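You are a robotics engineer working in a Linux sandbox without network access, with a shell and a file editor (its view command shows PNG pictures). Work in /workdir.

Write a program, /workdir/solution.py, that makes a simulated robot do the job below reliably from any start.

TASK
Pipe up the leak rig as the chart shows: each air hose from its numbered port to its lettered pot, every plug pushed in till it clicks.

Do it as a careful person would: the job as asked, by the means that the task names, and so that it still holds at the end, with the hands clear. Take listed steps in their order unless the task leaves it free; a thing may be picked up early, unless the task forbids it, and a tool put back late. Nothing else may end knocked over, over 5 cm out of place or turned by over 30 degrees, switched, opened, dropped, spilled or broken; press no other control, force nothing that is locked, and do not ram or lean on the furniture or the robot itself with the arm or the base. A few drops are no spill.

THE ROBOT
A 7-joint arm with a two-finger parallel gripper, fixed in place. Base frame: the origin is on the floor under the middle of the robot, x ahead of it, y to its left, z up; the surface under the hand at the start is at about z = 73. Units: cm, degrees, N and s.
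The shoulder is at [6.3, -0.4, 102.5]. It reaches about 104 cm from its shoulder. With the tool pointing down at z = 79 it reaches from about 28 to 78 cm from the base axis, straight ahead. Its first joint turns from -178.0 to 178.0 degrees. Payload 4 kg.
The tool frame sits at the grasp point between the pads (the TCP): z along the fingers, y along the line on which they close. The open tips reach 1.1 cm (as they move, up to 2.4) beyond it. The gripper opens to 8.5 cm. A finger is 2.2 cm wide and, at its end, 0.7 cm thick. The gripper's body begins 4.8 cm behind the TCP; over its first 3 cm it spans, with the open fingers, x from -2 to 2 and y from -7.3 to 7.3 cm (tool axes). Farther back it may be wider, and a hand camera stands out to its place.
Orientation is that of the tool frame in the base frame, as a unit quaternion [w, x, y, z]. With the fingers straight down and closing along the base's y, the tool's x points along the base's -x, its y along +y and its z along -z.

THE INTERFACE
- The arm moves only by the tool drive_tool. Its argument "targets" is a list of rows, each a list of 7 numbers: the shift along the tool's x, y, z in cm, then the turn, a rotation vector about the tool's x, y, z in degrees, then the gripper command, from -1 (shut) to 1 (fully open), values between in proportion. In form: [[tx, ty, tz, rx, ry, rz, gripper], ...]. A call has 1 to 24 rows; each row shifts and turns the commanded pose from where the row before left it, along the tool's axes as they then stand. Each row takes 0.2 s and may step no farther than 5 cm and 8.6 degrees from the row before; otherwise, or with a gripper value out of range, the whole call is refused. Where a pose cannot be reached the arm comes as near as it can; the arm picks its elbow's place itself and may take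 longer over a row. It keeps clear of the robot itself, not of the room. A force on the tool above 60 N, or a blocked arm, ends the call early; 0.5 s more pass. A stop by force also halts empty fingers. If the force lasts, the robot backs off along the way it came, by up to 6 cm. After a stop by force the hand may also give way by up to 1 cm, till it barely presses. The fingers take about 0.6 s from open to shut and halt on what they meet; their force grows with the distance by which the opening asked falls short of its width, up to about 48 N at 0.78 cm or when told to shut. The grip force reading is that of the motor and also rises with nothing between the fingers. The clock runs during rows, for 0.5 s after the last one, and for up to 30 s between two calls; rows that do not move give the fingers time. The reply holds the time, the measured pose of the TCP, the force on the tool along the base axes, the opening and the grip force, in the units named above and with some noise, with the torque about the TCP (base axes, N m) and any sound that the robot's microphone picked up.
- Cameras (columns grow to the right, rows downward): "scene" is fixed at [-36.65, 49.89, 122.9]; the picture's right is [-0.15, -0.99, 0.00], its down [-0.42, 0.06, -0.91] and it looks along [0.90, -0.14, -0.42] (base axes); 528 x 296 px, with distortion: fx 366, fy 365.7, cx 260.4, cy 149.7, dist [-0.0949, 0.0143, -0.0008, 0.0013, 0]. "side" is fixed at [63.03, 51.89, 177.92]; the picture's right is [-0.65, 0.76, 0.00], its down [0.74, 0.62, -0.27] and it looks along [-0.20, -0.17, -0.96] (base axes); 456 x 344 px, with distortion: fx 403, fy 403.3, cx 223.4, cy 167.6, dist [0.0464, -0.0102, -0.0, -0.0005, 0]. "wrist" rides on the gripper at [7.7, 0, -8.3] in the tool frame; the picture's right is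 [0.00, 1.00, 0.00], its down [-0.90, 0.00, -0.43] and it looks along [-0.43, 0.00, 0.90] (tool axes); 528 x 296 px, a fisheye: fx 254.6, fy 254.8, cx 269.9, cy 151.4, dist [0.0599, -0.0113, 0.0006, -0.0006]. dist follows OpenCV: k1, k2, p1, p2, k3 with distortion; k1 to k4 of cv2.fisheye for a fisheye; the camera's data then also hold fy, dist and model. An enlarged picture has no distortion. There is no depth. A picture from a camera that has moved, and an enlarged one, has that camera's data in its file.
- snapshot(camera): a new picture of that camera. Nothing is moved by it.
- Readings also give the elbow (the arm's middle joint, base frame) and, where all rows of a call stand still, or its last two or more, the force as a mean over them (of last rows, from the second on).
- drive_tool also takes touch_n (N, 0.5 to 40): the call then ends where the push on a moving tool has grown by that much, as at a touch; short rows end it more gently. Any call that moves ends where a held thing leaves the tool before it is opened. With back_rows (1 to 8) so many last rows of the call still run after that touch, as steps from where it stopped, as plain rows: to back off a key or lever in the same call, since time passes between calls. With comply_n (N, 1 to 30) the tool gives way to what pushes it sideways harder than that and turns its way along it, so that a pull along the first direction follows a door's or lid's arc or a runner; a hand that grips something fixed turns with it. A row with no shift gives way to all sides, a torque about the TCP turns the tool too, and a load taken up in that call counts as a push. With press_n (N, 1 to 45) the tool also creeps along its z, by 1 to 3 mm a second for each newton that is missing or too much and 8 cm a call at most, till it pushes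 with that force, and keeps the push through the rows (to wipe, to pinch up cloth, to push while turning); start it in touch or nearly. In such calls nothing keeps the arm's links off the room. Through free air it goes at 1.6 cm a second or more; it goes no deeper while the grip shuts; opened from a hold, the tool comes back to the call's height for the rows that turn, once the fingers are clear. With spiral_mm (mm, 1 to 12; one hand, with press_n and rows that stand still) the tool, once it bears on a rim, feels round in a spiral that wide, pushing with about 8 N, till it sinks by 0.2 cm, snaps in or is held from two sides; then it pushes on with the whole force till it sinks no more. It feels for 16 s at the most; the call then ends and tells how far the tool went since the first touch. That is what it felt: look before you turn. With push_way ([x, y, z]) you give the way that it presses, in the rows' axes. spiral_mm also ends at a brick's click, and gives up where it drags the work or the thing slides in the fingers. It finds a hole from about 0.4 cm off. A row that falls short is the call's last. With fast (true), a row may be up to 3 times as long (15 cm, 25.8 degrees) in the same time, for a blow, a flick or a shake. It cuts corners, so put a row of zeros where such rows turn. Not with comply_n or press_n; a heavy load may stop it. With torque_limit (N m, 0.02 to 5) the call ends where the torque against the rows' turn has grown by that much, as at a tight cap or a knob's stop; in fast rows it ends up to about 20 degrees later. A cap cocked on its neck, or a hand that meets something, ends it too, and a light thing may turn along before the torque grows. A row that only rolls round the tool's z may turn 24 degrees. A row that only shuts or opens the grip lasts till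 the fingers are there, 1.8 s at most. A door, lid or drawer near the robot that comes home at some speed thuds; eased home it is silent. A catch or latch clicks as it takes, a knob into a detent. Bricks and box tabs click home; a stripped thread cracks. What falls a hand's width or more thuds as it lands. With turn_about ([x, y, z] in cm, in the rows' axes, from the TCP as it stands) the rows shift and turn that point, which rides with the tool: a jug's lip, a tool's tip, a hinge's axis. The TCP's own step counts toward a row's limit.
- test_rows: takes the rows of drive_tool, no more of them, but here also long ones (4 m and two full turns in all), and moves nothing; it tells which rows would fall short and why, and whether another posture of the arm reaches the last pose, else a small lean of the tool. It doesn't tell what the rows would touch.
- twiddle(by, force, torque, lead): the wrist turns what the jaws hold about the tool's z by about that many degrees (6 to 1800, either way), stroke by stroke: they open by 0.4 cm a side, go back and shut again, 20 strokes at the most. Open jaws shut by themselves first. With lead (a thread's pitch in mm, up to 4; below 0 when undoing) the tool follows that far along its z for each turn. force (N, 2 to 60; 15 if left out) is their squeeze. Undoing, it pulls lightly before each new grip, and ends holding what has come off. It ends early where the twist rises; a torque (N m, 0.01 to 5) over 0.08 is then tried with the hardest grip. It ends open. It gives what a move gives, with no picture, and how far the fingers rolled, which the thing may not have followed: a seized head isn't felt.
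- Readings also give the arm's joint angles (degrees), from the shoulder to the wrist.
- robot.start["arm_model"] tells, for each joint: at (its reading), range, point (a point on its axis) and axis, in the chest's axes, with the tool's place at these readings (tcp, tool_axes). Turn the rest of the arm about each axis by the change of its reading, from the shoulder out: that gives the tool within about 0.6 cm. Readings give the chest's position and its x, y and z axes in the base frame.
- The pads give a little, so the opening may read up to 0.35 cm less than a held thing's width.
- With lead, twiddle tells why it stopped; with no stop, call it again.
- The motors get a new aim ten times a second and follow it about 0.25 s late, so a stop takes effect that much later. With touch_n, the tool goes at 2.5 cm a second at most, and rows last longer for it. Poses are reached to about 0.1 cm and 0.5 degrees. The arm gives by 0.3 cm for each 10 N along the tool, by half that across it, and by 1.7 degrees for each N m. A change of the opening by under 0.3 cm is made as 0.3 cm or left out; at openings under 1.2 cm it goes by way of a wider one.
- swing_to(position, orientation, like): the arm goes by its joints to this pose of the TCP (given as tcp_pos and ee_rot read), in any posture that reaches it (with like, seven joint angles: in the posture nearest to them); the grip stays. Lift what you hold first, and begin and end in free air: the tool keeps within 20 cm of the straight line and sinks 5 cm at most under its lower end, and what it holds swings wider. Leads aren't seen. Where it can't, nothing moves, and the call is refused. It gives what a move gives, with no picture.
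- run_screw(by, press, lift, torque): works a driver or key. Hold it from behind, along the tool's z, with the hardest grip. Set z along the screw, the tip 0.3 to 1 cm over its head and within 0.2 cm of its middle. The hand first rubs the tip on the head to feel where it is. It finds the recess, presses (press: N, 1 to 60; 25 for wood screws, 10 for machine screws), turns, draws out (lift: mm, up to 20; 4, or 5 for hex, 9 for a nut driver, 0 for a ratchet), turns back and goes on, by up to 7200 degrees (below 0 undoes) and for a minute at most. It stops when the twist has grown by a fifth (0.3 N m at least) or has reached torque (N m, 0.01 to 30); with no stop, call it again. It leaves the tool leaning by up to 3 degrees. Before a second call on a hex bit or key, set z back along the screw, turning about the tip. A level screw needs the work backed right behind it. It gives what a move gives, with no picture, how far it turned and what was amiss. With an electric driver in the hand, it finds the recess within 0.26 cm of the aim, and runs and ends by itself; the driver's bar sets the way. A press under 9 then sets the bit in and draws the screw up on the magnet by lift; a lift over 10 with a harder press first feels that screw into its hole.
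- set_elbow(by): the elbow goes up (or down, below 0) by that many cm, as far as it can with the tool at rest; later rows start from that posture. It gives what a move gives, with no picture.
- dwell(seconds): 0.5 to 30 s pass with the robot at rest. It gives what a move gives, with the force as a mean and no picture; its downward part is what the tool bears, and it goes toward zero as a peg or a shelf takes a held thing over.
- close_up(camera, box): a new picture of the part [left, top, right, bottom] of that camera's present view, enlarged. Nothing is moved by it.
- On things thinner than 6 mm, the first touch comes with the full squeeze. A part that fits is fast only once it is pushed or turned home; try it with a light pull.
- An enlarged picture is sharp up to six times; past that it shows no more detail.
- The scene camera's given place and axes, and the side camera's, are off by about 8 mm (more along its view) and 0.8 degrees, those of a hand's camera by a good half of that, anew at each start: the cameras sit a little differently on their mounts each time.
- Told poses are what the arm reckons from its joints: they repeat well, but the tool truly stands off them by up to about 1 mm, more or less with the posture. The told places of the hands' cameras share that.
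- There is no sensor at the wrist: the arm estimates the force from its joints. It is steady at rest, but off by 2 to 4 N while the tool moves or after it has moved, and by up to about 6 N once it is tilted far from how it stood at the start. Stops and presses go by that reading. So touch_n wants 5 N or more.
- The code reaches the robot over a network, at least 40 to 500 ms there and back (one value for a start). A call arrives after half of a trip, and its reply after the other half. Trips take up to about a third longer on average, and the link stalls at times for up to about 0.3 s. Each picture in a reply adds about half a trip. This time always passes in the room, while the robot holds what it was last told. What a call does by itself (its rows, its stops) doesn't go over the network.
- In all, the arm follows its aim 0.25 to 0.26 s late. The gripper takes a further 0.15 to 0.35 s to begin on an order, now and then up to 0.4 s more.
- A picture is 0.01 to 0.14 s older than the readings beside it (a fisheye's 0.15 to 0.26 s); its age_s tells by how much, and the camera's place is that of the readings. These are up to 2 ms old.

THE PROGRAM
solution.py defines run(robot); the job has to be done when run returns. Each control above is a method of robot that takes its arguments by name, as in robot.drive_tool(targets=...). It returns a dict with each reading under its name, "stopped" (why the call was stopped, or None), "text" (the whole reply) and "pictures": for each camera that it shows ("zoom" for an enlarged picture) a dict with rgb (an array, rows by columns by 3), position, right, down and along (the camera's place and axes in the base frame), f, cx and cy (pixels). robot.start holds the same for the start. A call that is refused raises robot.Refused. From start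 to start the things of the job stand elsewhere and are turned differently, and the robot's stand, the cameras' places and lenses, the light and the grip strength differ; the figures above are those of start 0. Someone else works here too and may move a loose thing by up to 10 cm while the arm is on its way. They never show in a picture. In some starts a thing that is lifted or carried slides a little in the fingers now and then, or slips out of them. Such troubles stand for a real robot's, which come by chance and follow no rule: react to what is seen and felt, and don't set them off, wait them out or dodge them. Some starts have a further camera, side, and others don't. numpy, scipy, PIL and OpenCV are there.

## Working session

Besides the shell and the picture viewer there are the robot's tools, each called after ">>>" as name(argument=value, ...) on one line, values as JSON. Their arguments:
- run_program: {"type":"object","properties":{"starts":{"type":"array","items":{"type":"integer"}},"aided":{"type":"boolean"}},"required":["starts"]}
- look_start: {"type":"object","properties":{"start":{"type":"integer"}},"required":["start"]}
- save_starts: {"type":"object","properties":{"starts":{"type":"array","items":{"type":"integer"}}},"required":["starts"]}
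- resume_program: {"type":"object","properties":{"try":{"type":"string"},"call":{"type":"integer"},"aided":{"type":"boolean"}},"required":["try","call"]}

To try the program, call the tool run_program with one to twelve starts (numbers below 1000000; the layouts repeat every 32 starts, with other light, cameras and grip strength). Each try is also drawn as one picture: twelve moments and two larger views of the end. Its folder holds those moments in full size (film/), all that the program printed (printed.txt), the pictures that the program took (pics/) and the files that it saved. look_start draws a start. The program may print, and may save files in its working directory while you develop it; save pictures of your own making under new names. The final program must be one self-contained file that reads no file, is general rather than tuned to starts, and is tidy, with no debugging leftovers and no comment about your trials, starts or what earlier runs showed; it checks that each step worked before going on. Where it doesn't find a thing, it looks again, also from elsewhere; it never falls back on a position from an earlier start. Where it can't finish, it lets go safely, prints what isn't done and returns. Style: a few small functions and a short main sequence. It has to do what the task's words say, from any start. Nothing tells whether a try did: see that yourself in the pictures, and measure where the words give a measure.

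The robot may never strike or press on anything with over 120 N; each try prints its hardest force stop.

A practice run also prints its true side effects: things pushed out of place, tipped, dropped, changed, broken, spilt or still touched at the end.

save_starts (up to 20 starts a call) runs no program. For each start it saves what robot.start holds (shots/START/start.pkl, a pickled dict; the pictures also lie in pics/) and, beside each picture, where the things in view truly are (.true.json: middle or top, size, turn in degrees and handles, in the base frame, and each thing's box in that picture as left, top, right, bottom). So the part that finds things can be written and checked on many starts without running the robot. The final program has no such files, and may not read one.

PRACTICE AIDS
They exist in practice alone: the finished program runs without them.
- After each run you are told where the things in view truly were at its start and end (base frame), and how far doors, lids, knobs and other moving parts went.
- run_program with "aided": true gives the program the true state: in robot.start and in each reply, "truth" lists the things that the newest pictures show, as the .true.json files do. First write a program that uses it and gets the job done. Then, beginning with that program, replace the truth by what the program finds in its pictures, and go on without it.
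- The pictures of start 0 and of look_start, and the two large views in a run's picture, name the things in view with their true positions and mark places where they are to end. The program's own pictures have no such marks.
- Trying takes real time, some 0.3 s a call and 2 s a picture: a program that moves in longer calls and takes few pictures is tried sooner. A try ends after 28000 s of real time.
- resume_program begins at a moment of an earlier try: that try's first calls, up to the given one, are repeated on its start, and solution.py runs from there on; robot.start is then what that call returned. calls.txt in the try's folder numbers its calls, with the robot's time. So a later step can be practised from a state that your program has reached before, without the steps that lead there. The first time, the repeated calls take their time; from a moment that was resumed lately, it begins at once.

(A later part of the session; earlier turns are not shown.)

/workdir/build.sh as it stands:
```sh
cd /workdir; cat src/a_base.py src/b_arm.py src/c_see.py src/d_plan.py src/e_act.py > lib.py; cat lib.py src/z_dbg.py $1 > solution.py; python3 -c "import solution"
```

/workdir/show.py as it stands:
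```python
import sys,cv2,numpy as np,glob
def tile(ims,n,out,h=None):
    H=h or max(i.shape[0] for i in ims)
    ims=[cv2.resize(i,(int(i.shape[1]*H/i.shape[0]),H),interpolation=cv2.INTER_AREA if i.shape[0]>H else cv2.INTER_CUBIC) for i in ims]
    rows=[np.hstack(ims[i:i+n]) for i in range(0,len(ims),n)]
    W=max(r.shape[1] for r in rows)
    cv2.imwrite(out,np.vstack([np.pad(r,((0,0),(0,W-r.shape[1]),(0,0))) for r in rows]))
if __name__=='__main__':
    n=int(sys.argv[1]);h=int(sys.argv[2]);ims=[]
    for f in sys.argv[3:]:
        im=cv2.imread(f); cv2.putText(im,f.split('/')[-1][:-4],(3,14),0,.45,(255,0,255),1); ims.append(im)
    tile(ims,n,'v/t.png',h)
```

```bash
cd /workdir && cat src/d_plan.py src/e_act.py src/z_dbg.py
```

```text
# ---------------------------------------------------------------- planning

def hold_at(slant, depth):
    """A plug at a slant to the fingers, its axis that deep inside the pads' corner.

    Up to 60 degrees the barrel's front stands proud of the pads, so that the plug can be pushed home."""
    sine, cosine = np.sin(np.radians(slant)), np.cos(np.radians(slant))
    axis, back = np.array([sine, 0, cosine]), np.array([cosine, 0, -sine])
    corners = np.array([[-0.8, 0, 2.05], [0.8, 0, 2.05]])
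    along = (corners @ axis).max() + 0.55 - FRONT if slant < 60 else 1.4 * cosine - (FRONT + BACK) / 2
    return Hold(axis * along + back * ((corners @ back).min() - 0.3 + depth), axis)


def tool_holding(hold, axis, side):
    """The tool's axes when the held plug points along the axis and the hand leans to that side of it."""
    return frame(axis, side) @ frame(hold.axis, -UP).T


def way_out(tool):
    """As near to straight up as the fingers can go without brushing what is between them."""
    return unit(across(UP, tool[..., 1]))


def hand_costs(bench, tcp, tool, opening, soft, rises):
    """For hand poses, and those rises above them: the room from solid things, and the cost of brushing hoses."""
    spheres = hand_spheres(opening)
    centres = placed(spheres, tcp, tool) + np.reshape(rises, (-1, 1, 1, 1)) * way_out(tool)[:, None]
    room = (bench.distance(centres) - spheres[:, 3]).min(axis=(0, 2))
    brushed = np.zeros(len(tcp))
    brushed[room > 0] = bench.brushing(centres[:, room > 0], spheres[:, 3] + 0.3, soft).mean(axis=0)
    return room, brushed


def grasp_options(to_insert):
    """Holds, each with its opening and its cost: slanted ones to insert with, or any to move a plug with."""
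    slants = (20, 28, 35, 42, 50) if to_insert else (60, 75, 90, 105, 120, 135)
    for slant, depth, opening in product(slants, (0.6, 1.0) if to_insert else (0.3, 0.6), (3.4, 2.6, 2.0)):
        hold = hold_at(slant, depth)
        cost = (abs(slant - 35) / 12 if to_insert else abs(slant - 90) / 40) + (1 - depth) + (3.4 - opening) ** 2 / 2
        yield hold, opening, cost
        if not to_insert:
            yield Hold(*(np.array(hold) * [-1, -1, 1])), opening, cost


def best_grasp(arm, bench, plugs, to_insert):
    """The best way to take one of the plugs, or None."""
    options = []
    for plug in plugs:
        soft = bench.soft()
        offset = soft - plug.centre
        soft = soft[(norm(across(offset, plug.axis)) > 1.25) | (np.abs(offset @ plug.axis + 0.5) > 3.2)]
        rolls = np.array([0, 7, -7, 14, -14, *range(22, 345, 15)])
        sides = turn(np.outer(rolls, plug.axis)) @ unit(across(UP + 0.01 * bench.axes[:, 0], plug.axis))
        for hold, opening, cost in grasp_options(to_insert):
            tool = tool_holding(hold, plug.axis, sides)
            tool = tool[(tool[:, 2, 2] < -0.3) & (np.abs(tool[:, 2, 1]) < 0.75)]
            tcp = plug.centre - tool @ hold.centre
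            room, brushed = hand_costs(bench, tcp, tool, opening, soft, (0, 0.7, 2, 4))
            pinched = bench.brushing(placed(hand_spheres(1.3)[:15], tcp, tool), np.full(15, 0.5), soft)
            costs = cost + 2 * (brushed + pinched) + 2 * np.abs(tool[:, 2, 1]) + 2 * (1 - plug.quality)
            options += [(plug, hold, opening, *option) for option in zip(*(v[room > 0.04] for v in (tcp, tool, costs)))]
    options = sorted(options, key=lambda option: option[-1])[:250]
    if not options:
        return None
    best = arm.best_posture(*(np.array([option[i] for option in options]) for i in (3, 4, 5)), margin=None)
    return best and Grasp(*options[best[0]][:3], options[best[0]][4], best[1], best[2])


def crowding(bench, points, colour):
    """A cost for laying a hose along these points: near other hoses, solid things or the table's edge."""
    soft = bench.soft(without=colour)
    hoses = cKDTree(soft).query(points)[0] if len(soft) else np.inf
    return (np.clip(4 - hoses, 0, None) + np.clip(6 - bench.distance(points, table=False), 0, None)
            + 2 * np.clip(2 - bench.inland(points), 0, None)).mean(axis=-1)


def awkward_to_take(arm, bench, spots, axes):
    """A cost for the slanted grasp of plugs that lie at these spots."""
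    hold = hold_at(42, 0.6)
    tool = tool_holding(hold, axes, UP)
    tcp = spots - tool @ hold.centre
    room = hand_costs(bench, tcp + 0.3 * UP, tool, 3.4, [], (0,))[0]
    stretch = norm(tcp - arm.chain.hand * tool[..., 2] - arm.chain.shoulder)
    return np.clip(stretch - 60, 0, None) / 2 + np.clip(36 - stretch, 0, None) / 2 + 6 * (room < 0.2)


def trailing_spot(arm, bench, colour, socket):
    """Where the far plug of a hose in this socket is to lie, and which way it points there."""
    axes, anchor = heading(np.arange(0, 360, 7.5)), bench.socket(socket)
    foot = np.append(anchor[:2], bench.origin[2] + BARREL_RADIUS)
    corridor = foot + axes[:, None] * np.array([17, 20, 22, 24, 27])[:, None]
    overhead = anchor + axes[:, None] * np.array([4, 7, 10, 13])[:, None] + np.outer([6, 6, 4, 1], UP)
    costs = (crowding(bench, corridor, colour) + awkward_to_take(arm, bench, foot + 22 * axes, axes)
             + 0.3 * bench.brushing(overhead, np.full(4, 3.0), bench.soft(without=colour)))
    return foot + 22 * axes[costs.argmin()], axes[costs.argmin()]


def staging_spots(arm, bench, colour):
    """Places and directions for laying a loose hose out within easy reach, best first, with their costs."""
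    choice = grid(np.arange(-45, 46, 3), np.arange(-6, 25, 3), np.arange(0, 360, 20))
    spots, axes = bench.world(np.insert(choice[:, :2], 2, BARREL_RADIUS, axis=1)), heading(choice[:, 2])
    free = (bench.inland(spots) > 0) & (bench.distance(spots, table=False) > 4)
    spots, axes = spots[free], axes[free]
    corridor = spots[:, None] + axes[:, None] * np.array([2, 0, 0, -2, -5, -9, -13, -17])[:, None]
    costs = (crowding(bench, corridor, colour) + awkward_to_take(arm, bench, spots, axes)
             + norm(spots - arm.tcp) / 60)
    order = np.argsort(costs)[:40]
    return spots[order], axes[order], costs[order]


def best_insertion(arm, bench, hold, socket, hose_way):
    """The side to which the hand leans over a socket, and the posture a little above it."""
    leans = heading(np.arange(0, 360, 10))
    tool = tool_holding(hold, -UP, leans)
    tcp = bench.socket(socket) + UP * FRONT - tool @ hold.centre
    room, brushed = hand_costs(bench, tcp + 0.4 * UP, tool, 2.6, bench.soft(), (0, 2, 5))
    costs = np.where(room > 0, 0.8 * brushed, np.inf) + 2 * np.clip(leans @ hose_way + 0.3, 0, None) ** 2
    best = arm.best_posture(tcp + 4 * UP, tool, costs, margin=None)
    if best is None:
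        raise Trouble(f"socket {socket} can't be reached with this hold")
    return leans[best[0]], best[1]


def hose_order(routes):
    """Hoses that keep to the middle come first; each starts at its outer end, so that the other trails clear."""
    def outward(name):
        return abs(SOCKETS[name][0]), name.isalpha()
    ends = {colour: sorted(pair, key=outward, reverse=True) for colour, pair in routes.items()}
    return sorted(ends.items(), key=lambda item: (outward(item[1][0])[0], outward(routes[item[0]][1])[0]))


# ---------------------------------------------------------------- handling

def pick(arm, bench, grasp):
    """Take the plug, after a last look from just above it, and lift it a little."""
    plug, hold, tool = grasp.plug, grasp.hold, grasp.tool
    out, tcp = way_out(tool), plug.centre - tool @ hold.centre
    above = [arm.chain.refine(grasp.q[None], tcp + out * rise, tool, steps=10)[0][0] for rise in (11, 4)]
    arm.grip(3.6)
    arm.travel(above[0])
    arm.swing(above[1])
    seen = fit_plug([arm.picture_at(plug.centre, 4.5)], plug, stiffness=1.2)
    print("  last look", (seen.centre - plug.centre) @ tool, norm(seen.axis - plug.axis).round(3), seen.quality.round(2))
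    if seen.quality < 0.25 or norm(seen.centre - plug.centre) > 0.8:
        raise Trouble("the plug is no longer where it was seen")
    tool = tool_holding(hold, seen.axis, -tool[:, 2])
    tcp = seen.centre - tool @ hold.centre
    tcp[2] = max(tcp[2], plug.centre[2] - (grasp.tool @ hold.centre)[2] - 0.03)
    arm.line(tcp + 2.5 * out, tool, grasp.opening, still=2)
    arm.line(tcp, touch_n=9)
    short = (arm.tcp - tcp) @ out
    print("  short", short.round(2), arm.reply["stopped"], arm.force)
    if short > 0.4:
        raise Trouble("the fingers met something before they were round the plug")
    arm.grip(0)
    if abs(arm.width - 2 * BARREL_RADIUS) > 0.25:
        raise Trouble(f"the fingers closed to {arm.width} cm, which is not the plug alone")
    held = Hold((seen.centre - arm.tcp) @ arm.tool * [1, 0, 1], unit(seen.axis @ arm.tool * [1, 0, 1]))
    bench.hoses.pop(plug.colour, None)
    arm.line(tcp + 4 * out)
    return held


def look_at_hold(arm, colour, hold):
    """The plug's pose in the fingers as the camera shows it now."""
    view = arm.picture_at(arm.tcp + arm.tool @ hold.centre, 3.4)
    expected = Plug(colour, arm.tcp + arm.tool @ hold.centre, arm.tool @ hold.axis, 0)
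    seen = fit_plug([view], expected, stiffness=1.0, spacings=(0.3, 0.12, 0.05))
    found = Hold((seen.centre - arm.tcp) @ arm.tool, seen.axis @ arm.tool)
    print("  hold", found.centre - hold.centre, found.axis - hold.axis, seen.quality.round(2))
    if arm.width < BARREL_RADIUS:
        raise Trouble("the plug slipped out of the fingers")
    return Hold(found.centre * [1, 0, 1], unit(found.axis * [1, 0, 1]))


def hang_and_trail(arm, bench, hold, landing, target, goal):
    """Lift a loose hose clear, land its far plug, and draw it out from there to the target."""
    start = arm.tcp + arm.tool @ hold.centre
    crossing = bench.seated and bench.local(start)[0] * bench.local(landing)[0] < 0
    level = bench.origin[2] + (41 if crossing else 29)
    inward = 5 * unit((bench.origin - start) * [1, 1, 0])
    places = [start + 9 * UP, [*(start + inward)[:2], level], [*(start + landing)[:2] / 2, level],
              [*landing[:2], level], landing + 22 * UP, (landing + target) / 2 + 13 * UP, target]
    arm.carry(hold, np.array(places), (0, 0.25, 0.65, 1, 1, 1, 1), goal)


def arch_over(arm, hold, anchor, target, goal):
    """Take the plug of a hose that is fast at the anchor over to the target, within the hose's reach."""
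    start = arm.tcp + arm.tool @ hold.centre
    places = [anchor + (end - anchor) * [share, share, 0] + rise * UP
              for end, share, rise in ((start, 0.8, 7), (start, 0.45, 16), (target, 0.45, 18), (target, 0.9, 11))]
    arm.carry(hold, np.array([*places, target]), (0.1, 0.45, 0.85, 1, 1), goal)


def let_go(arm, opening=3.0):
    """Take the load off, open the fingers, and draw the hand back and up."""
    arm.line(arm.tcp, arm.tool)
    arm.grip(max(opening, arm.opening))
    arm.line(arm.tcp - 3 * arm.tool[:, 2] + 1.5 * UP, touch_n=12)
    arm.line(arm.tcp + 8 * UP - 2 * arm.tool[:, 2], touch_n=12)


def lay_down(arm, bench, colour, hold, anchor):
    """Lay the held plug on the table where it can be taken at a slant."""
    if anchor:
        spot, axis = trailing_spot(arm, bench, colour, anchor)
        axes = heading(bearing(axis) + np.array([0, 15, -15, 30, -30]))
        spots, costs = np.tile(spot, (len(axes), 1)), 4 * (1 - axes @ axis)
    else:
        spots, axes, costs = staging_spots(arm, bench, colour)
    tool = tool_holding(hold, axes, UP)
    tcp = spots - tool @ hold.centre
    room = hand_costs(bench, tcp + 1.5 * UP, tool, 2.6, [], (0,))[0]
    best = arm.best_posture(tcp + 4 * UP, tool, np.where(room > 0, 3 * costs, np.inf), margin=None)
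    if best is None:
        raise Trouble("there is no place to lay the plug down")
    i, goal, _ = best
    print("  lay at", bench.local(spots[i]), axes[i] @ bench.axes, costs[i])
    if anchor:
        arch_over(arm, hold, bench.socket(anchor), spots[i] + 4 * UP, goal)
    else:
        hang_and_trail(arm, bench, hold, spots[i] - 17 * axes[i], spots[i] + 4 * UP, goal)
    arm.line(tcp[i], tool[i], touch_n=8)
    bench.last_seen[colour] = spots[i]
    let_go(arm, 2.6)


def push(arm, bench, hold, socket, tool):
    """Push straight down, giving way sideways; tell whether it clicked, and how deep the nose is."""
    arm.line(arm.aim[0], still=2)
    at_rest, arm.heard = arm.force, ""
    for _ in range(30):
        force = arm.force - at_rest
        depth = (bench.socket(socket) - arm.tcp - arm.tool @ (hold.centre + TIP * hold.axis))[2]
        print("   ", depth.round(2), force.round(1), arm.heard, arm.width)
        if arm.heard or force[2] > 53 or depth > 1.7 or (force[2] > 12 and depth < 0.3):
            break
        step = 0.04 * force * [1, 1, 0] - UP * (0.2 if force[2] < 12 else 0.3)
        if not arm.line(arm.aim[0] + step, arm.aim[1] @ turn(turn_between(arm.tool, tool)), still=2):
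            break
    return bool(arm.heard), depth


def seat(arm, bench, colour, hold, socket, lean):
    """Feel the plug's nose into the socket and push it in till it clicks."""
    hold = look_at_hold(arm, colour, hold)
    tool = tool_holding(hold, -UP, lean)
    touching = bench.socket(socket) - tool @ (hold.centre + TIP * hold.axis)
    for x, y in ((0, 0), (0.3, 0), (-0.3, 0), (0, 0.25), (0, -0.25), (0.6, 0), (-0.6, 0)):
        arm.line(touching + x * lean + y * tool[:, 1] + 0.6 * UP, tool)
        arm.line(arm.aim[0] - 0.45 * UP)
        clicked, depth = push(arm, bench, hold, socket, tool)
        if clicked or depth >= 0.3:
            break
        arm.line(arm.tcp + 0.6 * UP, tool)
    if not clicked:
        raise Trouble(f"the plug did not click into socket {socket}")
    bench.seated[socket] = colour
    let_go(arm)


def plug_in(arm, bench, colour, socket, anchor):
    """One go at putting a loose plug of this hose into the socket; it may only bring the plug within reach."""
    plugs = find_plugs(arm, bench, colour)
    grasp = best_grasp(arm, bench, plugs, to_insert=True)
    print(colour, socket, [(bench.local(p.centre), p.axis @ bench.axes, p.quality.round(2)) for p in plugs],
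          grasp and (grasp.hold.axis, grasp.opening, grasp.cost, grasp.q))
    if grasp is None or grasp.cost > 14:
        grasp = best_grasp(arm, bench, plugs, to_insert=False)
        print("  fetch", grasp and (grasp.hold.axis, grasp.opening, grasp.cost, grasp.q))
        if grasp is None:
            raise Trouble(f"the {colour} plug can't be reached")
        lay_down(arm, bench, colour, pick(arm, bench, grasp), anchor)
        return
    hold = look_at_hold(arm, colour, pick(arm, bench, grasp))
    far_end = bench.socket(anchor) if anchor else trailing_spot(arm, bench, colour, socket)[0]
    lean, goal = best_insertion(arm, bench, hold, socket, unit((far_end - bench.socket(socket)) * [1, 1, 0]))
    print("  lean", lean @ bench.axes, "far end", bench.local(far_end), goal)
    target = bench.socket(socket) + UP * (FRONT + 4)
    if anchor:
        arch_over(arm, hold, far_end, target, goal)
    else:
        hang_and_trail(arm, bench, hold, far_end, target, goal)
        bench.last_seen[colour] = far_end
    seat(arm, bench, colour, hold, socket, lean)


def connect(arm, bench, colour, sockets):
    for socket, anchor in zip(sockets, (None, sockets[0])):
        for _ in range(6):
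            try:
                plug_in(arm, bench, colour, socket, anchor)
            except Trouble as trouble:
                print(f"{colour} hose, socket {socket}: {trouble}")
                let_go(arm)
            if socket in bench.seated:
                break
        else:
            raise Trouble("gave up")
    scan(arm, bench, bench.world([0, 6.5, 9]), 19, [])


def run(robot):
    bench = Bench(table=73.0)
    arm = Arm(robot, bench)
    try:
        find_rig(arm, bench)
        find_chart(arm, bench)
        measure_rig(arm, bench)
        routes = read_chart(arm, bench)
        print(routes)
        survey(arm, bench)
        for colour, sockets in hose_order(routes):
            connect(arm, bench, colour, sockets)
    except Trouble as trouble:
        print(trouble)


# ---- development only
import pickle, time, sys, os, copy, traceback
np.set_printoptions(precision=2, suppress=True, linewidth=200, legacy='1.25')
LOG, G, T0 = [], {}, time.time()
class Spy:
    def __init__(s, robot): s.r, s.start, s.Refused, s.n = robot, robot.start, robot.Refused, 0
    def __getattr__(s, k):
        def call(**kw):
            r = getattr(s.r, k)(**kw); s.n += 1
            if r.get('stopped') and 'touch_n' not in kw: print('   !!', k, r['stopped'])
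            if 'out of reach' in r.get('text', ''): print('   !! out of reach', r['joint angles'])
            if r.get('heard'): print('   heard', r['heard'], '@', s.n)
            if k == 'close_up' and kw['camera'] == 'wrist':
                a = G['arm']; f = sys._getframe(1)
                while f.f_code.co_name in ('picture', 'picture_at', 'look'): f = f.f_back
                LOG.append(dict(tag=f"{f.f_code.co_name}@{s.n}", pic=r['pictures']['zoom'], tcp=a.tcp, tool=a.tool, width=a.width, truth=r.get('truth'), q=a.q, seated=dict(a.bench.seated)))
            return r
        return call
def shot(tag, half=30):
    a = G['arm']; p = a.robot.start.get('pictures', {}).get('scene')
    if p is None or not SHOTS: return
    X = a.tcp * .5 + a.bench.world([0, 6, 6]) * .5; c = (X - p['position']) @ np.array([p['right'], p['down'], p['along']]).T
    u = c[:2] / c[2] * p['f'] + [p['cx'], p['cy']]; h = half * p['f'] / c[2]; H, W = p['rgb'].shape[:2]
    try: r = a.robot.close_up(camera='scene', box=[float(x) for x in (max(0, u[0] - h), max(0, u[1] - h * .6), min(W - 1, u[0] + h), min(H - 1, u[1] + h * .6))])
    except a.robot.Refused: return
    LOG.append(dict(tag=f"S-{tag}@{a.robot.n}", pic=r['pictures']['zoom'], truth=r.get('truth')))
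def save():
    a = G['arm']; b = a.bench
    pickle.dump(dict(log=LOG, origin=b.origin, axes=b.axes, chart=b.chart, err=a.camera_error, states=STATES, start={k: v for k, v in a.robot.start.items() if k != 'pictures'}), open('log.pkl', 'wb'))
STATES = []
def wrap(name, after=True):
    f = globals()[name]
    def g(*a, **k):
        if name == 'plug_in':
            A = G['arm']; print(f'== call {A.robot.n} t={A.reply["time"]:.0f} real={time.time() - T0:.0f}')
            STATES.append(dict(call=A.robot.n, bench=copy.deepcopy(vars(A.bench)), err=A.camera_error, args=a[2:], opening=A.opening))
        try: return f(*a, **k)
        finally:
            if after: shot(name)
    globals()[name] = g
for _n in ('pick', 'hang_and_trail', 'arch_over', 'push', 'let_go'): wrap(_n)
wrap('plug_in', False)
_init = Arm.__init__
def _i(s, *a): _init(s, *a); G['arm'] = s
Arm.__init__ = _i
_run = run
SHOTS = True
def run(robot):
    try: _run(Spy(robot))
    except Exception: traceback.print_exc(file=sys.stdout)
    finally:
        save(); print('seated', G['arm'].bench.seated, 'real', round(time.time() - T0))
```

```bash
cd /workdir && sh build.sh && cat lg.py
```

```text
import pickle,sys,glob,cv2,numpy as np
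from show import tile
def load(run): return pickle.load(open(glob.glob(f'runs/{run}/log.pkl')[0],'rb'))
if __name__=='__main__':
    d=load(sys.argv[1]); sel=sys.argv[4:]
    ims=[]
    for i,e in enumerate(d['log']):
        if sel and not any((s.isdigit() and int(s)==i) or (':' in s and int(s.split(':')[0])<=i<int(s.split(':')[1])) or (not s[0].isdigit() and s in e['tag']) for s in sel): continue
        im=e['pic']['rgb'][...,::-1].copy(); cv2.putText(im,f"{i} {e['tag']}",(3,22),0,.8,(255,0,255),2); ims.append(im)
    tile(ims,int(sys.argv[2]),'v/t.png',int(sys.argv[3]))
```

>>> run_program(starts=[0], aided=true)

```text
start 0: the program ran to its end; ended at 742 s after 378 calls; force stops 0; side effects: none; picture: runs/017_start0/film.png
truly, at the start (base frame, cm): air hose middle [21.2, 58.3, 73.3]; hose plug middle [24.6, 49.2, 73.7], turned 48.0 degrees; hose plug middle [28.2, 51.6, 73.7], turned 57.0 degrees; air hose middle [65.4, 17.0, 73.3]; hose plug middle [56.2, 20.2, 73.7], turned -134.0 degrees; hose plug middle [58.5, 23.9, 73.7], turned 91.0 degrees; air hose middle [23.5, 65.1, 73.3]; hose plug middle [29.4, 57.5, 73.7], turned 83.0 degrees; hose plug middle [32.2, 60.9, 73.7], turned -158.0 degrees; air hose middle [81.0, 27.7, 73.3]; hose plug middle [71.6, 30.0, 73.7], turned -169.0 degrees; hose plug middle [73.6, 33.9, 73.7], turned 75.0 degrees; air hose middle [30.7, 70.4, 73.3]; hose plug middle [35.8, 62.2, 73.7], turned 83.0 degrees; hose plug middle [38.9, 65.3, 73.7], turned 162.0 degrees
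truly, at the end (base frame, cm): air hose middle [21.2, 58.3, 73.3]; hose plug middle [24.6, 49.2, 73.7], turned 48.0 degrees; hose plug middle [28.2, 51.6, 73.7], turned 57.0 degrees; air hose middle [46.5, 39.4, 81.3]; hose plug middle [55.8, 41.7, 80.1], turned -54.0 degrees; hose plug middle [38.2, 41.0, 78.1], turned 173.0 degrees; air hose middle [23.5, 65.1, 73.3]; hose plug middle [29.4, 57.5, 73.7], turned 83.0 degrees; hose plug middle [32.2, 60.9, 73.7], turned -158.0 degrees; air hose middle [81.0, 27.7, 73.3]; hose plug middle [71.6, 30.0, 73.7], turned -169.0 degrees; hose plug middle [73.6, 33.9, 73.7], turned 75.0 degrees; air hose middle [32.2, 71.5, 73.3]; hose plug middle [36.7, 62.8, 73.8], turned -170.0 degrees; hose plug middle [39.9, 65.9, 73.8], turned 68.0 degrees; hose chart middle [55.4, 74.0, 86.3], turned -29.0 degrees
.18,  78.08,   0.01,  37.76, -47.64,  71.95, -71.19]))
  last look [-0.02  0.05  0.  ] 0.024 0.79
  short -0.01 None [ 1.7 -1.3 -0.6]
black hose, socket 5: there is no place to lay the plug down
== call 237 t=465 real=404
black 5 [(array([-22.04,  17.34,   0.71]), array([ 1.  , -0.06,  0.  ]), 0.91), (array([-22.58,  13.46,   0.71]), array([ 1.  , -0.01,  0.01]), 0.89)] None
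  fetch (array([-0.87, -0.  , -0.5 ]), 2.6, 9.189685383909762, array([ 50.27,  71.66,  -0.  ,  43.31, -33.17,  64.46,  96.13]))
  last look [-0.03  0.04  0.01] 0.02 0.84
  short -0.0 None [ 0.8 -0.5  0.5]
black hose, socket 5: there is no place to lay the plug down
== call 267 t=524 real=448
black 5 [(array([-22.16,  17.21,   0.66]), array([ 0.99, -0.13,  0.01]), 0.95), (array([-22.56,  13.64,   0.65]), array([ 1.  , -0.04,  0.01]), 0.93)] None
  fetch (array([-0.87, -0.  , -0.5 ]), 2.6, 11.31791007424797, array([ 50.09,  75.97,   0.  ,  32.73, -31.67,  73.68,  85.12]))
  last look [-0.02  0.03 -0.02] 0.016 0.9
  short -0.06 None [ 1.9 -0.5  0.3]
black hose, socket 5: there is no place to lay the plug down
== call 295 t=579 real=487
black 5 [(array([-21.97,  17.55,   0.68]), array([ 0.99, -0.17,  0.  ]), 0.95), (array([-22.53,  13.78,   0.67]), array([ 1.  , -0.1 ,  0.01]), 0.93)] None
  fetch (array([-0.87, -0.  , -0.5 ]), 2.6, 9.18530983974987, array([ 49.8 ,  75.44,   0.  ,  34.12, -32.26,  72.13,  84.31]))
  last look [-0.02  0.01 -0.01] 0.018 0.89
  short -0.03 None [ 0.8 -1.2  0.4]
black hose, socket 5: there is no place to lay the plug down
== call 323 t=635 real=529
black 5 [(array([-21.89,  18.05,   0.73]), array([ 0.99, -0.15,  0.01]), 0.94), (array([-22.48,  13.76,   0.71]), array([ 0.99, -0.13,  0.01]), 0.92)] None
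  fetch (array([-0.71, -0.  , -0.71]), 2.0, 6.777789602624847, array([ 44.21,  85.36,   0.01,  20.75, -46.25,  83.19,  86.11]))
  last look [ 0.   -0.05  0.01] 0.055 0.84
  short 0.01 None [ 1.3 -2.3 -0.4]
black hose, socket 5: there is no place to lay the plug down
== call 350 t=688 real=570
black 5 [(array([-22.18,  18.57,   0.69]), array([ 0.99, -0.11,  0.01]), 0.95), (array([-22.44,  14.45,   0.68]), array([ 0.99, -0.11,  0.01]), 0.93)] None
  fetch (array([-0.71, -0.  , -0.71]), 2.6, 4.213084888535478, array([ 44.72,  80.81,   0.01,  30.86, -46.91,  75.74,  96.54]))
  last look [-0.03  0.05  0.01] 0.049 0.77
  short -0.04 None [ 0.7 -2.9 -0.1]
black hose, socket 5: there is no place to lay the plug down
gave up
seated {'D': 'yellow', '2': 'yellow'} real 609
```

```bash
cd /workdir && head -c 7000 runs/017_start0/printed.txt
```

```text
rig [ 42.41  36.69  73.07 -44.86   0.04   0.23  -0.04  -0.11  -0.38   0.08] 67 0.00599227726998065 0.028229234480648315
{'red': ['1', 'B'], 'yellow': ['2', 'D'], 'green': ['3', 'A'], 'blue': ['4', 'E'], 'black': ['5', 'C']}
== call 67 t=156 real=109
yellow D [(array([20.45,  2.19,  0.74]), array([-0.97, -0.23,  0.  ]), 1.0), (array([21.44, -2.08,  0.73]), array([-0.97, -0.22, -0.  ]), 1.0)] (array([0.77, 0.  , 0.64]), 3.4, 3.4567449291943637, array([  2.66,  75.86, -15.43,  41.58, -10.86,  93.63, 139.72]))
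  last look [-0.01  0.02  0.01] 0.013 1.0
  short 0.0 None [1.7 0.3 0.8]
  hold [-0.03 -0.06  0.08] [ 0.   -0.01 -0.  ] 1.0
  lean [-1.    0.09  0.  ] far end [26.3   4.53  0.75] [61.36 72.    0.02 36.58 45.77 93.52 62.2 ]
  hold [-0.07 -0.05  0.02] [ 0.   -0.03 -0.  ] 1.0
    -0.17 [0. 0. 0.]  1.52
    0.06 [-0.6  0.3  0.8]  1.48
    0.2 [1.8 0.  0.7]  1.48
    0.31 [ 1.2 -1.1  3. ]  1.48
    0.36 [ 1.3 -0.6  5. ]  1.48
    0.44 [ 0.2 -0.9  8.1]  1.48
    0.6 [-1.4 -2.5  6.7]  1.48
    0.61 [-0.  -0.5  9.2]  1.48
    0.67 [-0.7  0.3 12. ]  1.48
    0.69 [-1.7 -0.  12.9]  1.48
    0.77 [-2.3  1.5 15.2]  1.48
    0.79 [-2.2 -1.3 19.1]  1.48
    0.83 [-2.6 -1.3 22.9]  1.48
   heard snap @ 127
    1.26 [ 0.2  1.1 21.8] snap 1.48
== call 133 t=270 real=228
yellow 2 [(array([22.93, 10.42,  0.94]), array([ 0.74, -0.63, -0.24]), 1.0)] (array([0.77, 0.  , 0.64]), 3.4, 7.168901705788688, array([  36.81,   73.66,    0.01,   35.94,   24.94,   81.33, -131.55]))
  last look [ 0.    0.02 -0.05] 0.013 1.0
  short -0.0 None [ 0.6  1.6 -0.3]
  hold [-0.06  0.04  0.12] [ 0.02 -0.03 -0.02] 1.0
  lean [-1.    0.09  0.  ] far end [ 6.   13.    6.05] [75.79 63.19  0.03 63.07 39.35 89.99 40.88]
  hold [-0.14 -0.07 -0.07] [-0.01 -0.    0.01] 1.0
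    -0.2 [0. 0. 0.]  1.48
    0.03 [-0.5  1.1  0.9]  1.48
    0.18 [2.6 2.  1.8]  1.48
    0.29 [ 0.9 -1.5  6.4]  1.48
    0.34 [ 0.3 -1.2  9.1]  1.48
    0.39 [-1.1 -1.8 10.7]  1.48
    0.45 [-0.7  0.2 11.9]  1.48
    0.66 [ 1.1 -0.4 12.7]  1.48
    0.68 [ 0.  -1.7 17.6]  1.48
    0.69 [-0.3 -0.6 20.6]  1.48
    0.8 [-2.2 -0.1 24.5]  1.48
    0.81 [-2.9 -0.8 29.9]  1.48
   heard snap @ 188
    1.26 [ 1.5 -0.3 27.3] snap 1.48
== call 208 t=405 real=358
black 5 [(array([-22.57,  13.36,   0.68]), array([1.  , 0.  , 0.01]), 0.93), (array([-22.57,  17.75,   0.69]), array([1.  , 0.  , 0.01]), 0.92)] None
  fetch (array([ 0.71,  0.  , -0.71]), 2.6, 4.685770240045515, array([ 45.18,  78.08,   0.01,  37.76, -47.64,  71.95, -71.19]))
  last look [-0.02  0.05  0.  ] 0.024 0.79
  short -0.01 None [ 1.7 -1.3 -0.6]
black hose, socket 5: there is no place to lay the plug down
== call 237 t=465 real=404
black 5 [(array([-22.04,  17.34,   0.71]), array([ 1.  , -0.06,  0.  ]), 0.91), (array([-22.58,  13.46,   0.71]), array([ 1.  , -0.01,  0.01]), 0.89)] None
  fetch (array([-0.87, -0.  , -0.5 ]), 2.6, 9.189685383909762, array([ 50.27,  71.66,  -0.  ,  43.31, -33.17,  64.46,  96.13]))
  last look [-0.03  0.04  0.01] 0.02 0.84
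  short -0.0 None [ 0.8 -0.5  0.5]
black hose, socket 5: there is no place to lay the plug down
== call 267 t=524 real=448
black 5 [(array([-22.16,  17.21,   0.66]), array([ 0.99, -0.13,  0.01]), 0.95), (array([-22.56,  13.64,   0.65]), array([ 1.  , -0.04,  0.01]), 0.93)] None
  fetch (array([-0.87, -0.  , -0.5 ]), 2.6, 11.31791007424797, array([ 50.09,  75.97,   0.  ,  32.73, -31.67,  73.68,  85.12]))
  last look [-0.02  0.03 -0.02] 0.016 0.9
  short -0.06 None [ 1.9 -0.5  0.3]
black hose, socket 5: there is no place to lay the plug down
== call 295 t=579 real=487
black 5 [(array([-21.97,  17.55,   0.68]), array([ 0.99, -0.17,  0.  ]), 0.95), (array([-22.53,  13.78,   0.67]), array([ 1.  , -0.1 ,  0.01]), 0.93)] None
  fetch (array([-0.87, -0.  , -0.5 ]), 2.6, 9.18530983974987, array([ 49.8 ,  75.44,   0.  ,  34.12, -32.26,  72.13,  84.31]))
  last look [-0.02  0.01 -0.01] 0.018 0.89
  short -0.03 None [ 0.8 -1.2  0.4]
black hose, socket 5: there is no place to lay the plug down
== call 323 t=635 real=529
black 5 [(array([-21.89,  18.05,   0.73]), array([ 0.99, -0.15,  0.01]), 0.94), (array([-22.48,  13.76,   0.71]), array([ 0.99, -0.13,  0.01]), 0.92)] None
  fetch (array([-0.71, -0.  , -0.71]), 2.0, 6.777789602624847, array([ 44.21,  85.36,   0.01,  20.75, -46.25,  83.19,  86.11]))
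  last look [ 0.   -0.05  0.01] 0.055 0.84
  short 0.01 None [ 1.3 -2.3 -0.4]
black hose, socket 5: there is no place to lay the plug down
== call 350 t=688 real=570
black 5 [(array([-22.18,  18.57,   0.69]), array([ 0.99, -0.11,  0.01]), 0.95), (array([-22.44,  14.45,   0.68]), array([ 0.99, -0.11,  0.01]), 0.93)] None
  fetch (array([-0.71, -0.  , -0.71]), 2.6, 4.213084888535478, array([ 44.72,  80.81,   0.01,  30.86, -46.91,  75.74,  96.54]))
  last look [-0.03  0.05  0.01] 0.049 0.77
  short -0.04 None [ 0.7 -2.9 -0.1]
black hose, socket 5: there is no place to lay the plug down
gave up
seated {'D': 'yellow', '2': 'yellow'} real 609
```

View /workdir/runs/017_start0/film.png

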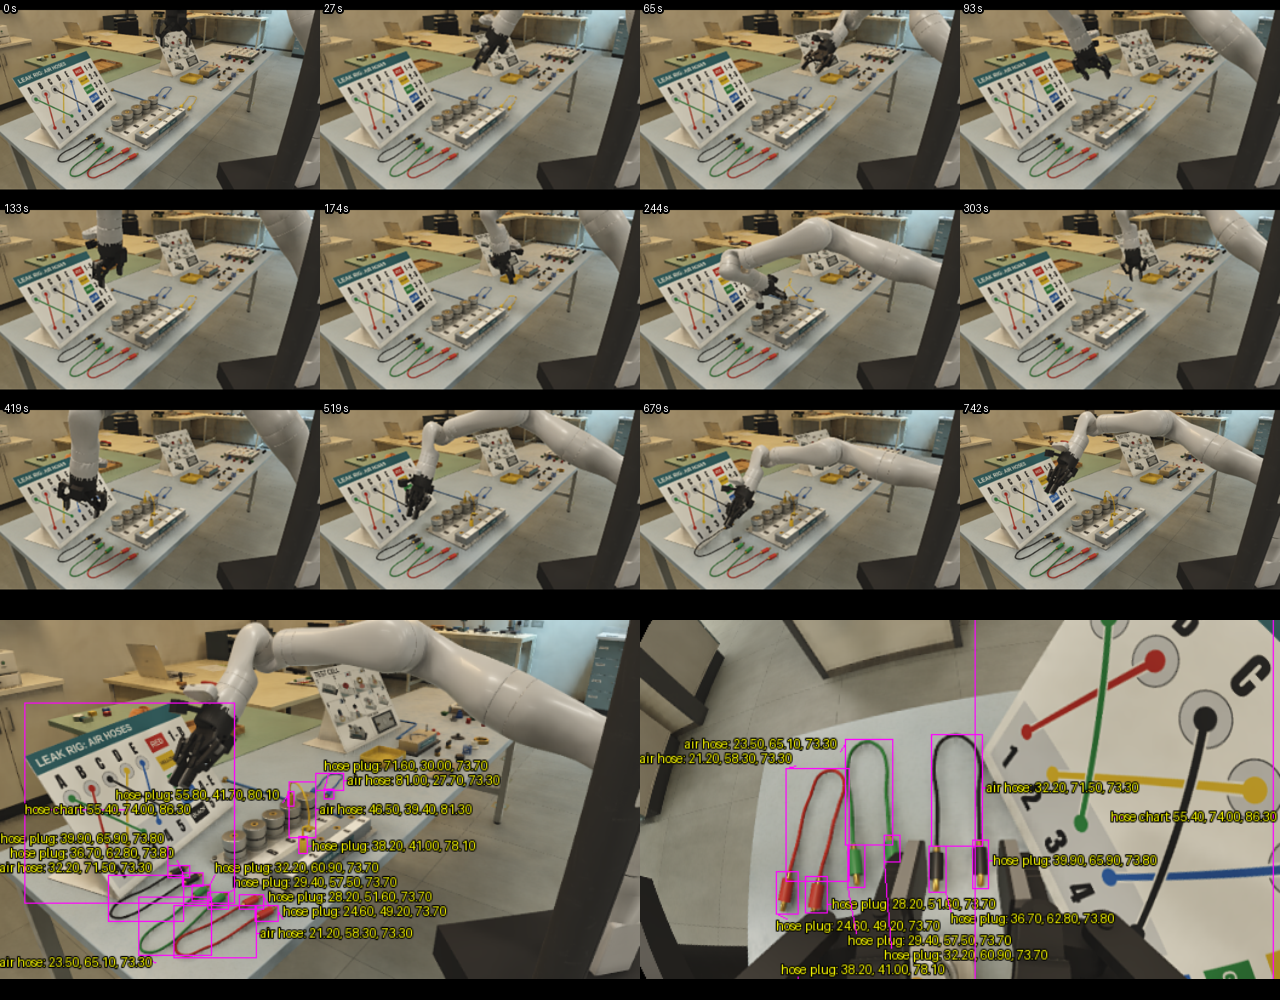

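```bash
cd /workdir && cat dev.py chk_plan.py && python3 lg.py 017_start0 6 300 S- && cat runs/017_start0/calls.txt | sed -n '60,135p' | cut -c1-150
```

```text
from lib import *
from lg import load
from show import tile
import glob,sys,time
np.set_printoptions(precision=2,suppress=True,linewidth=170)
def bench_of(d):
    b=Bench(73.); b.origin,b.axes,b.chart,b.found=d['origin'],d['axes'],d['chart'],True; return b
def view_of(d,e): return View(e['pic'],e['tcp'],e['tool'],e['width']).corrected(d['err'])
def draw(v,plugs,b=None):
    im=np.ascontiguousarray(v.rgb[...,::-1].astype(np.uint8))
    if b is not None:
        for x,y in v.project(b.soft()).astype(int):
            if 0<=x<im.shape[1] and 0<=y<im.shape[0]: im[y,x]=(255,0,255)
    Y,X=np.mgrid[:im.shape[0],:im.shape[1]]; R=v.ray(np.stack([X,Y],-1).reshape(-1,2).astype(float))
    for p in plugs:
        for m,c in zip(silhouette(v.position,R,p.centre,p.axis,.01),((255,255,0),(255,255,255))):
            cv2.drawContours(im,cv2.findContours((m>.5).reshape(X.shape).astype(np.uint8),cv2.RETR_LIST,cv2.CHAIN_APPROX_NONE)[0],-1,c,1)
    cv2.drawContours(im,cv2.findContours(1-v.clear,cv2.RETR_LIST,cv2.CHAIN_APPROX_NONE)[0],-1,(0,255,0),1)
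    return im
from dev import *
import lib
class Fake:
    Refused=KeyError
    def __init__(s,d): s.start=d['start']
for f in sorted(glob.glob('runs/01[56]_*')):
    d=load(f[5:]); L=d['log']; b=bench_of(d); arm=Arm(Fake(d),b); P=[]
    e=[e for e in L if e['tag']=='chart2'][0]; v=view_of(d,e); c,sc=match_chart(v,b); b.chart=c; rt=read_dots(v,c)
    print(f,b.local(c[0]),round(sc,2),rt and hose_order(rt))
    for side in (-1,1):
        P+=read_scene([view_of(d,e) for e in L if e['tag']==f'side{side}'],b,b.world([side*28,8,0]),21,COLOURS)
    lib.scan=lambda *a:None; survey(arm,b)
    for c in COLOURS:
        t0=time.time(); pl=[p for p in P if p.colour==c]; g=best_grasp(arm,b,pl,True); g2=best_grasp(arm,b,pl,False)
        sh=lambda g: g and (round(np.degrees(np.arctan2(*g.hold.axis[::2]))),g.opening,round(float(g.tool[2,1]),2),round(float(g.cost),1))
        sp,ax,co=staging_spots(arm,b,c)
        print('  ',c,sh(g),sh(g2),'stage',b.local(sp[0])[:2],(ax[0]@b.axes)[:2],co[0].round(1),'%.1fs'%(time.time()-t0))
60 142.3 s close_up
61 146.1 s swing_to
62 149.6 s swing_to
63 151.1 s dwell
64 151.3 s close_up
65 154.3 s swing_to
66 155.7 s dwell
67 156.0 s close_up
68 162.2 s swing_to
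69 165.7 s swing_to
70 169.0 s swing_to
71 170.4 s dwell
72 170.7 s close_up
73 173.8 s swing_to
74 177.3 s swing_to
75 178.7 s dwell
76 179.0 s close_up
77 183.5 s swing_to
78 184.9 s dwell
79 185.1 s close_up
80 188.8 s drive_tool
81 192.7 s swing_to
82 196.5 s swing_to
83 200.4 s swing_to
84 204.2 s swing_to
85 205.5 s swing_to
86 206.9 s dwell
87 207.2 s close_up
88 208.7 s drive_tool
89 210.4 s drive_tool
90 212.4 s drive_tool
91 213.8 s drive_tool
92 214.0 s close_up
93 215.6 s dwell
94 215.8 s close_up
95 217.2 s swing_to
96 218.4 s swing_to
97 220.0 s swing_to
98 221.7 s swing_to
99 223.4 s swing_to
100 225.0 s swing_to
101 227.1 s swing_to
102 229.0 s swing_to
103 230.2 s swing_to
104 231.3 s swing_to
105 232.4 s swing_to
106 233.7 s swing_to
107 235.0 s swing_to
108 236.5 s swing_to
109 236.8 s close_up
110 238.3 s dwell
111 238.6 s close_up
112 239.9 s drive_tool
113 240.8 s drive_tool
114 242.2 s drive_tool
115 243.5 s drive_tool
116 244.9 s drive_tool
117 246.2 s drive_tool
118 247.7 s drive_tool
119 249.0 s drive_tool
120 250.4 s drive_tool
121 251.7 s drive_tool
122 253.1 s drive_tool
123 254.4 s drive_tool
124 255.7 s drive_tool
125 257.1 s drive_tool
126 258.6 s drive_tool
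127 260.2 s drive_tool
128 260.4 s close_up
129 261.7 s drive_tool
130 263.4 s drive_tool
131 265.8 s drive_tool
132 270.3 s drive_tool
133 270.6 s close_up
134 272.7 s drive_tool
135 275.9 s swing_to
```

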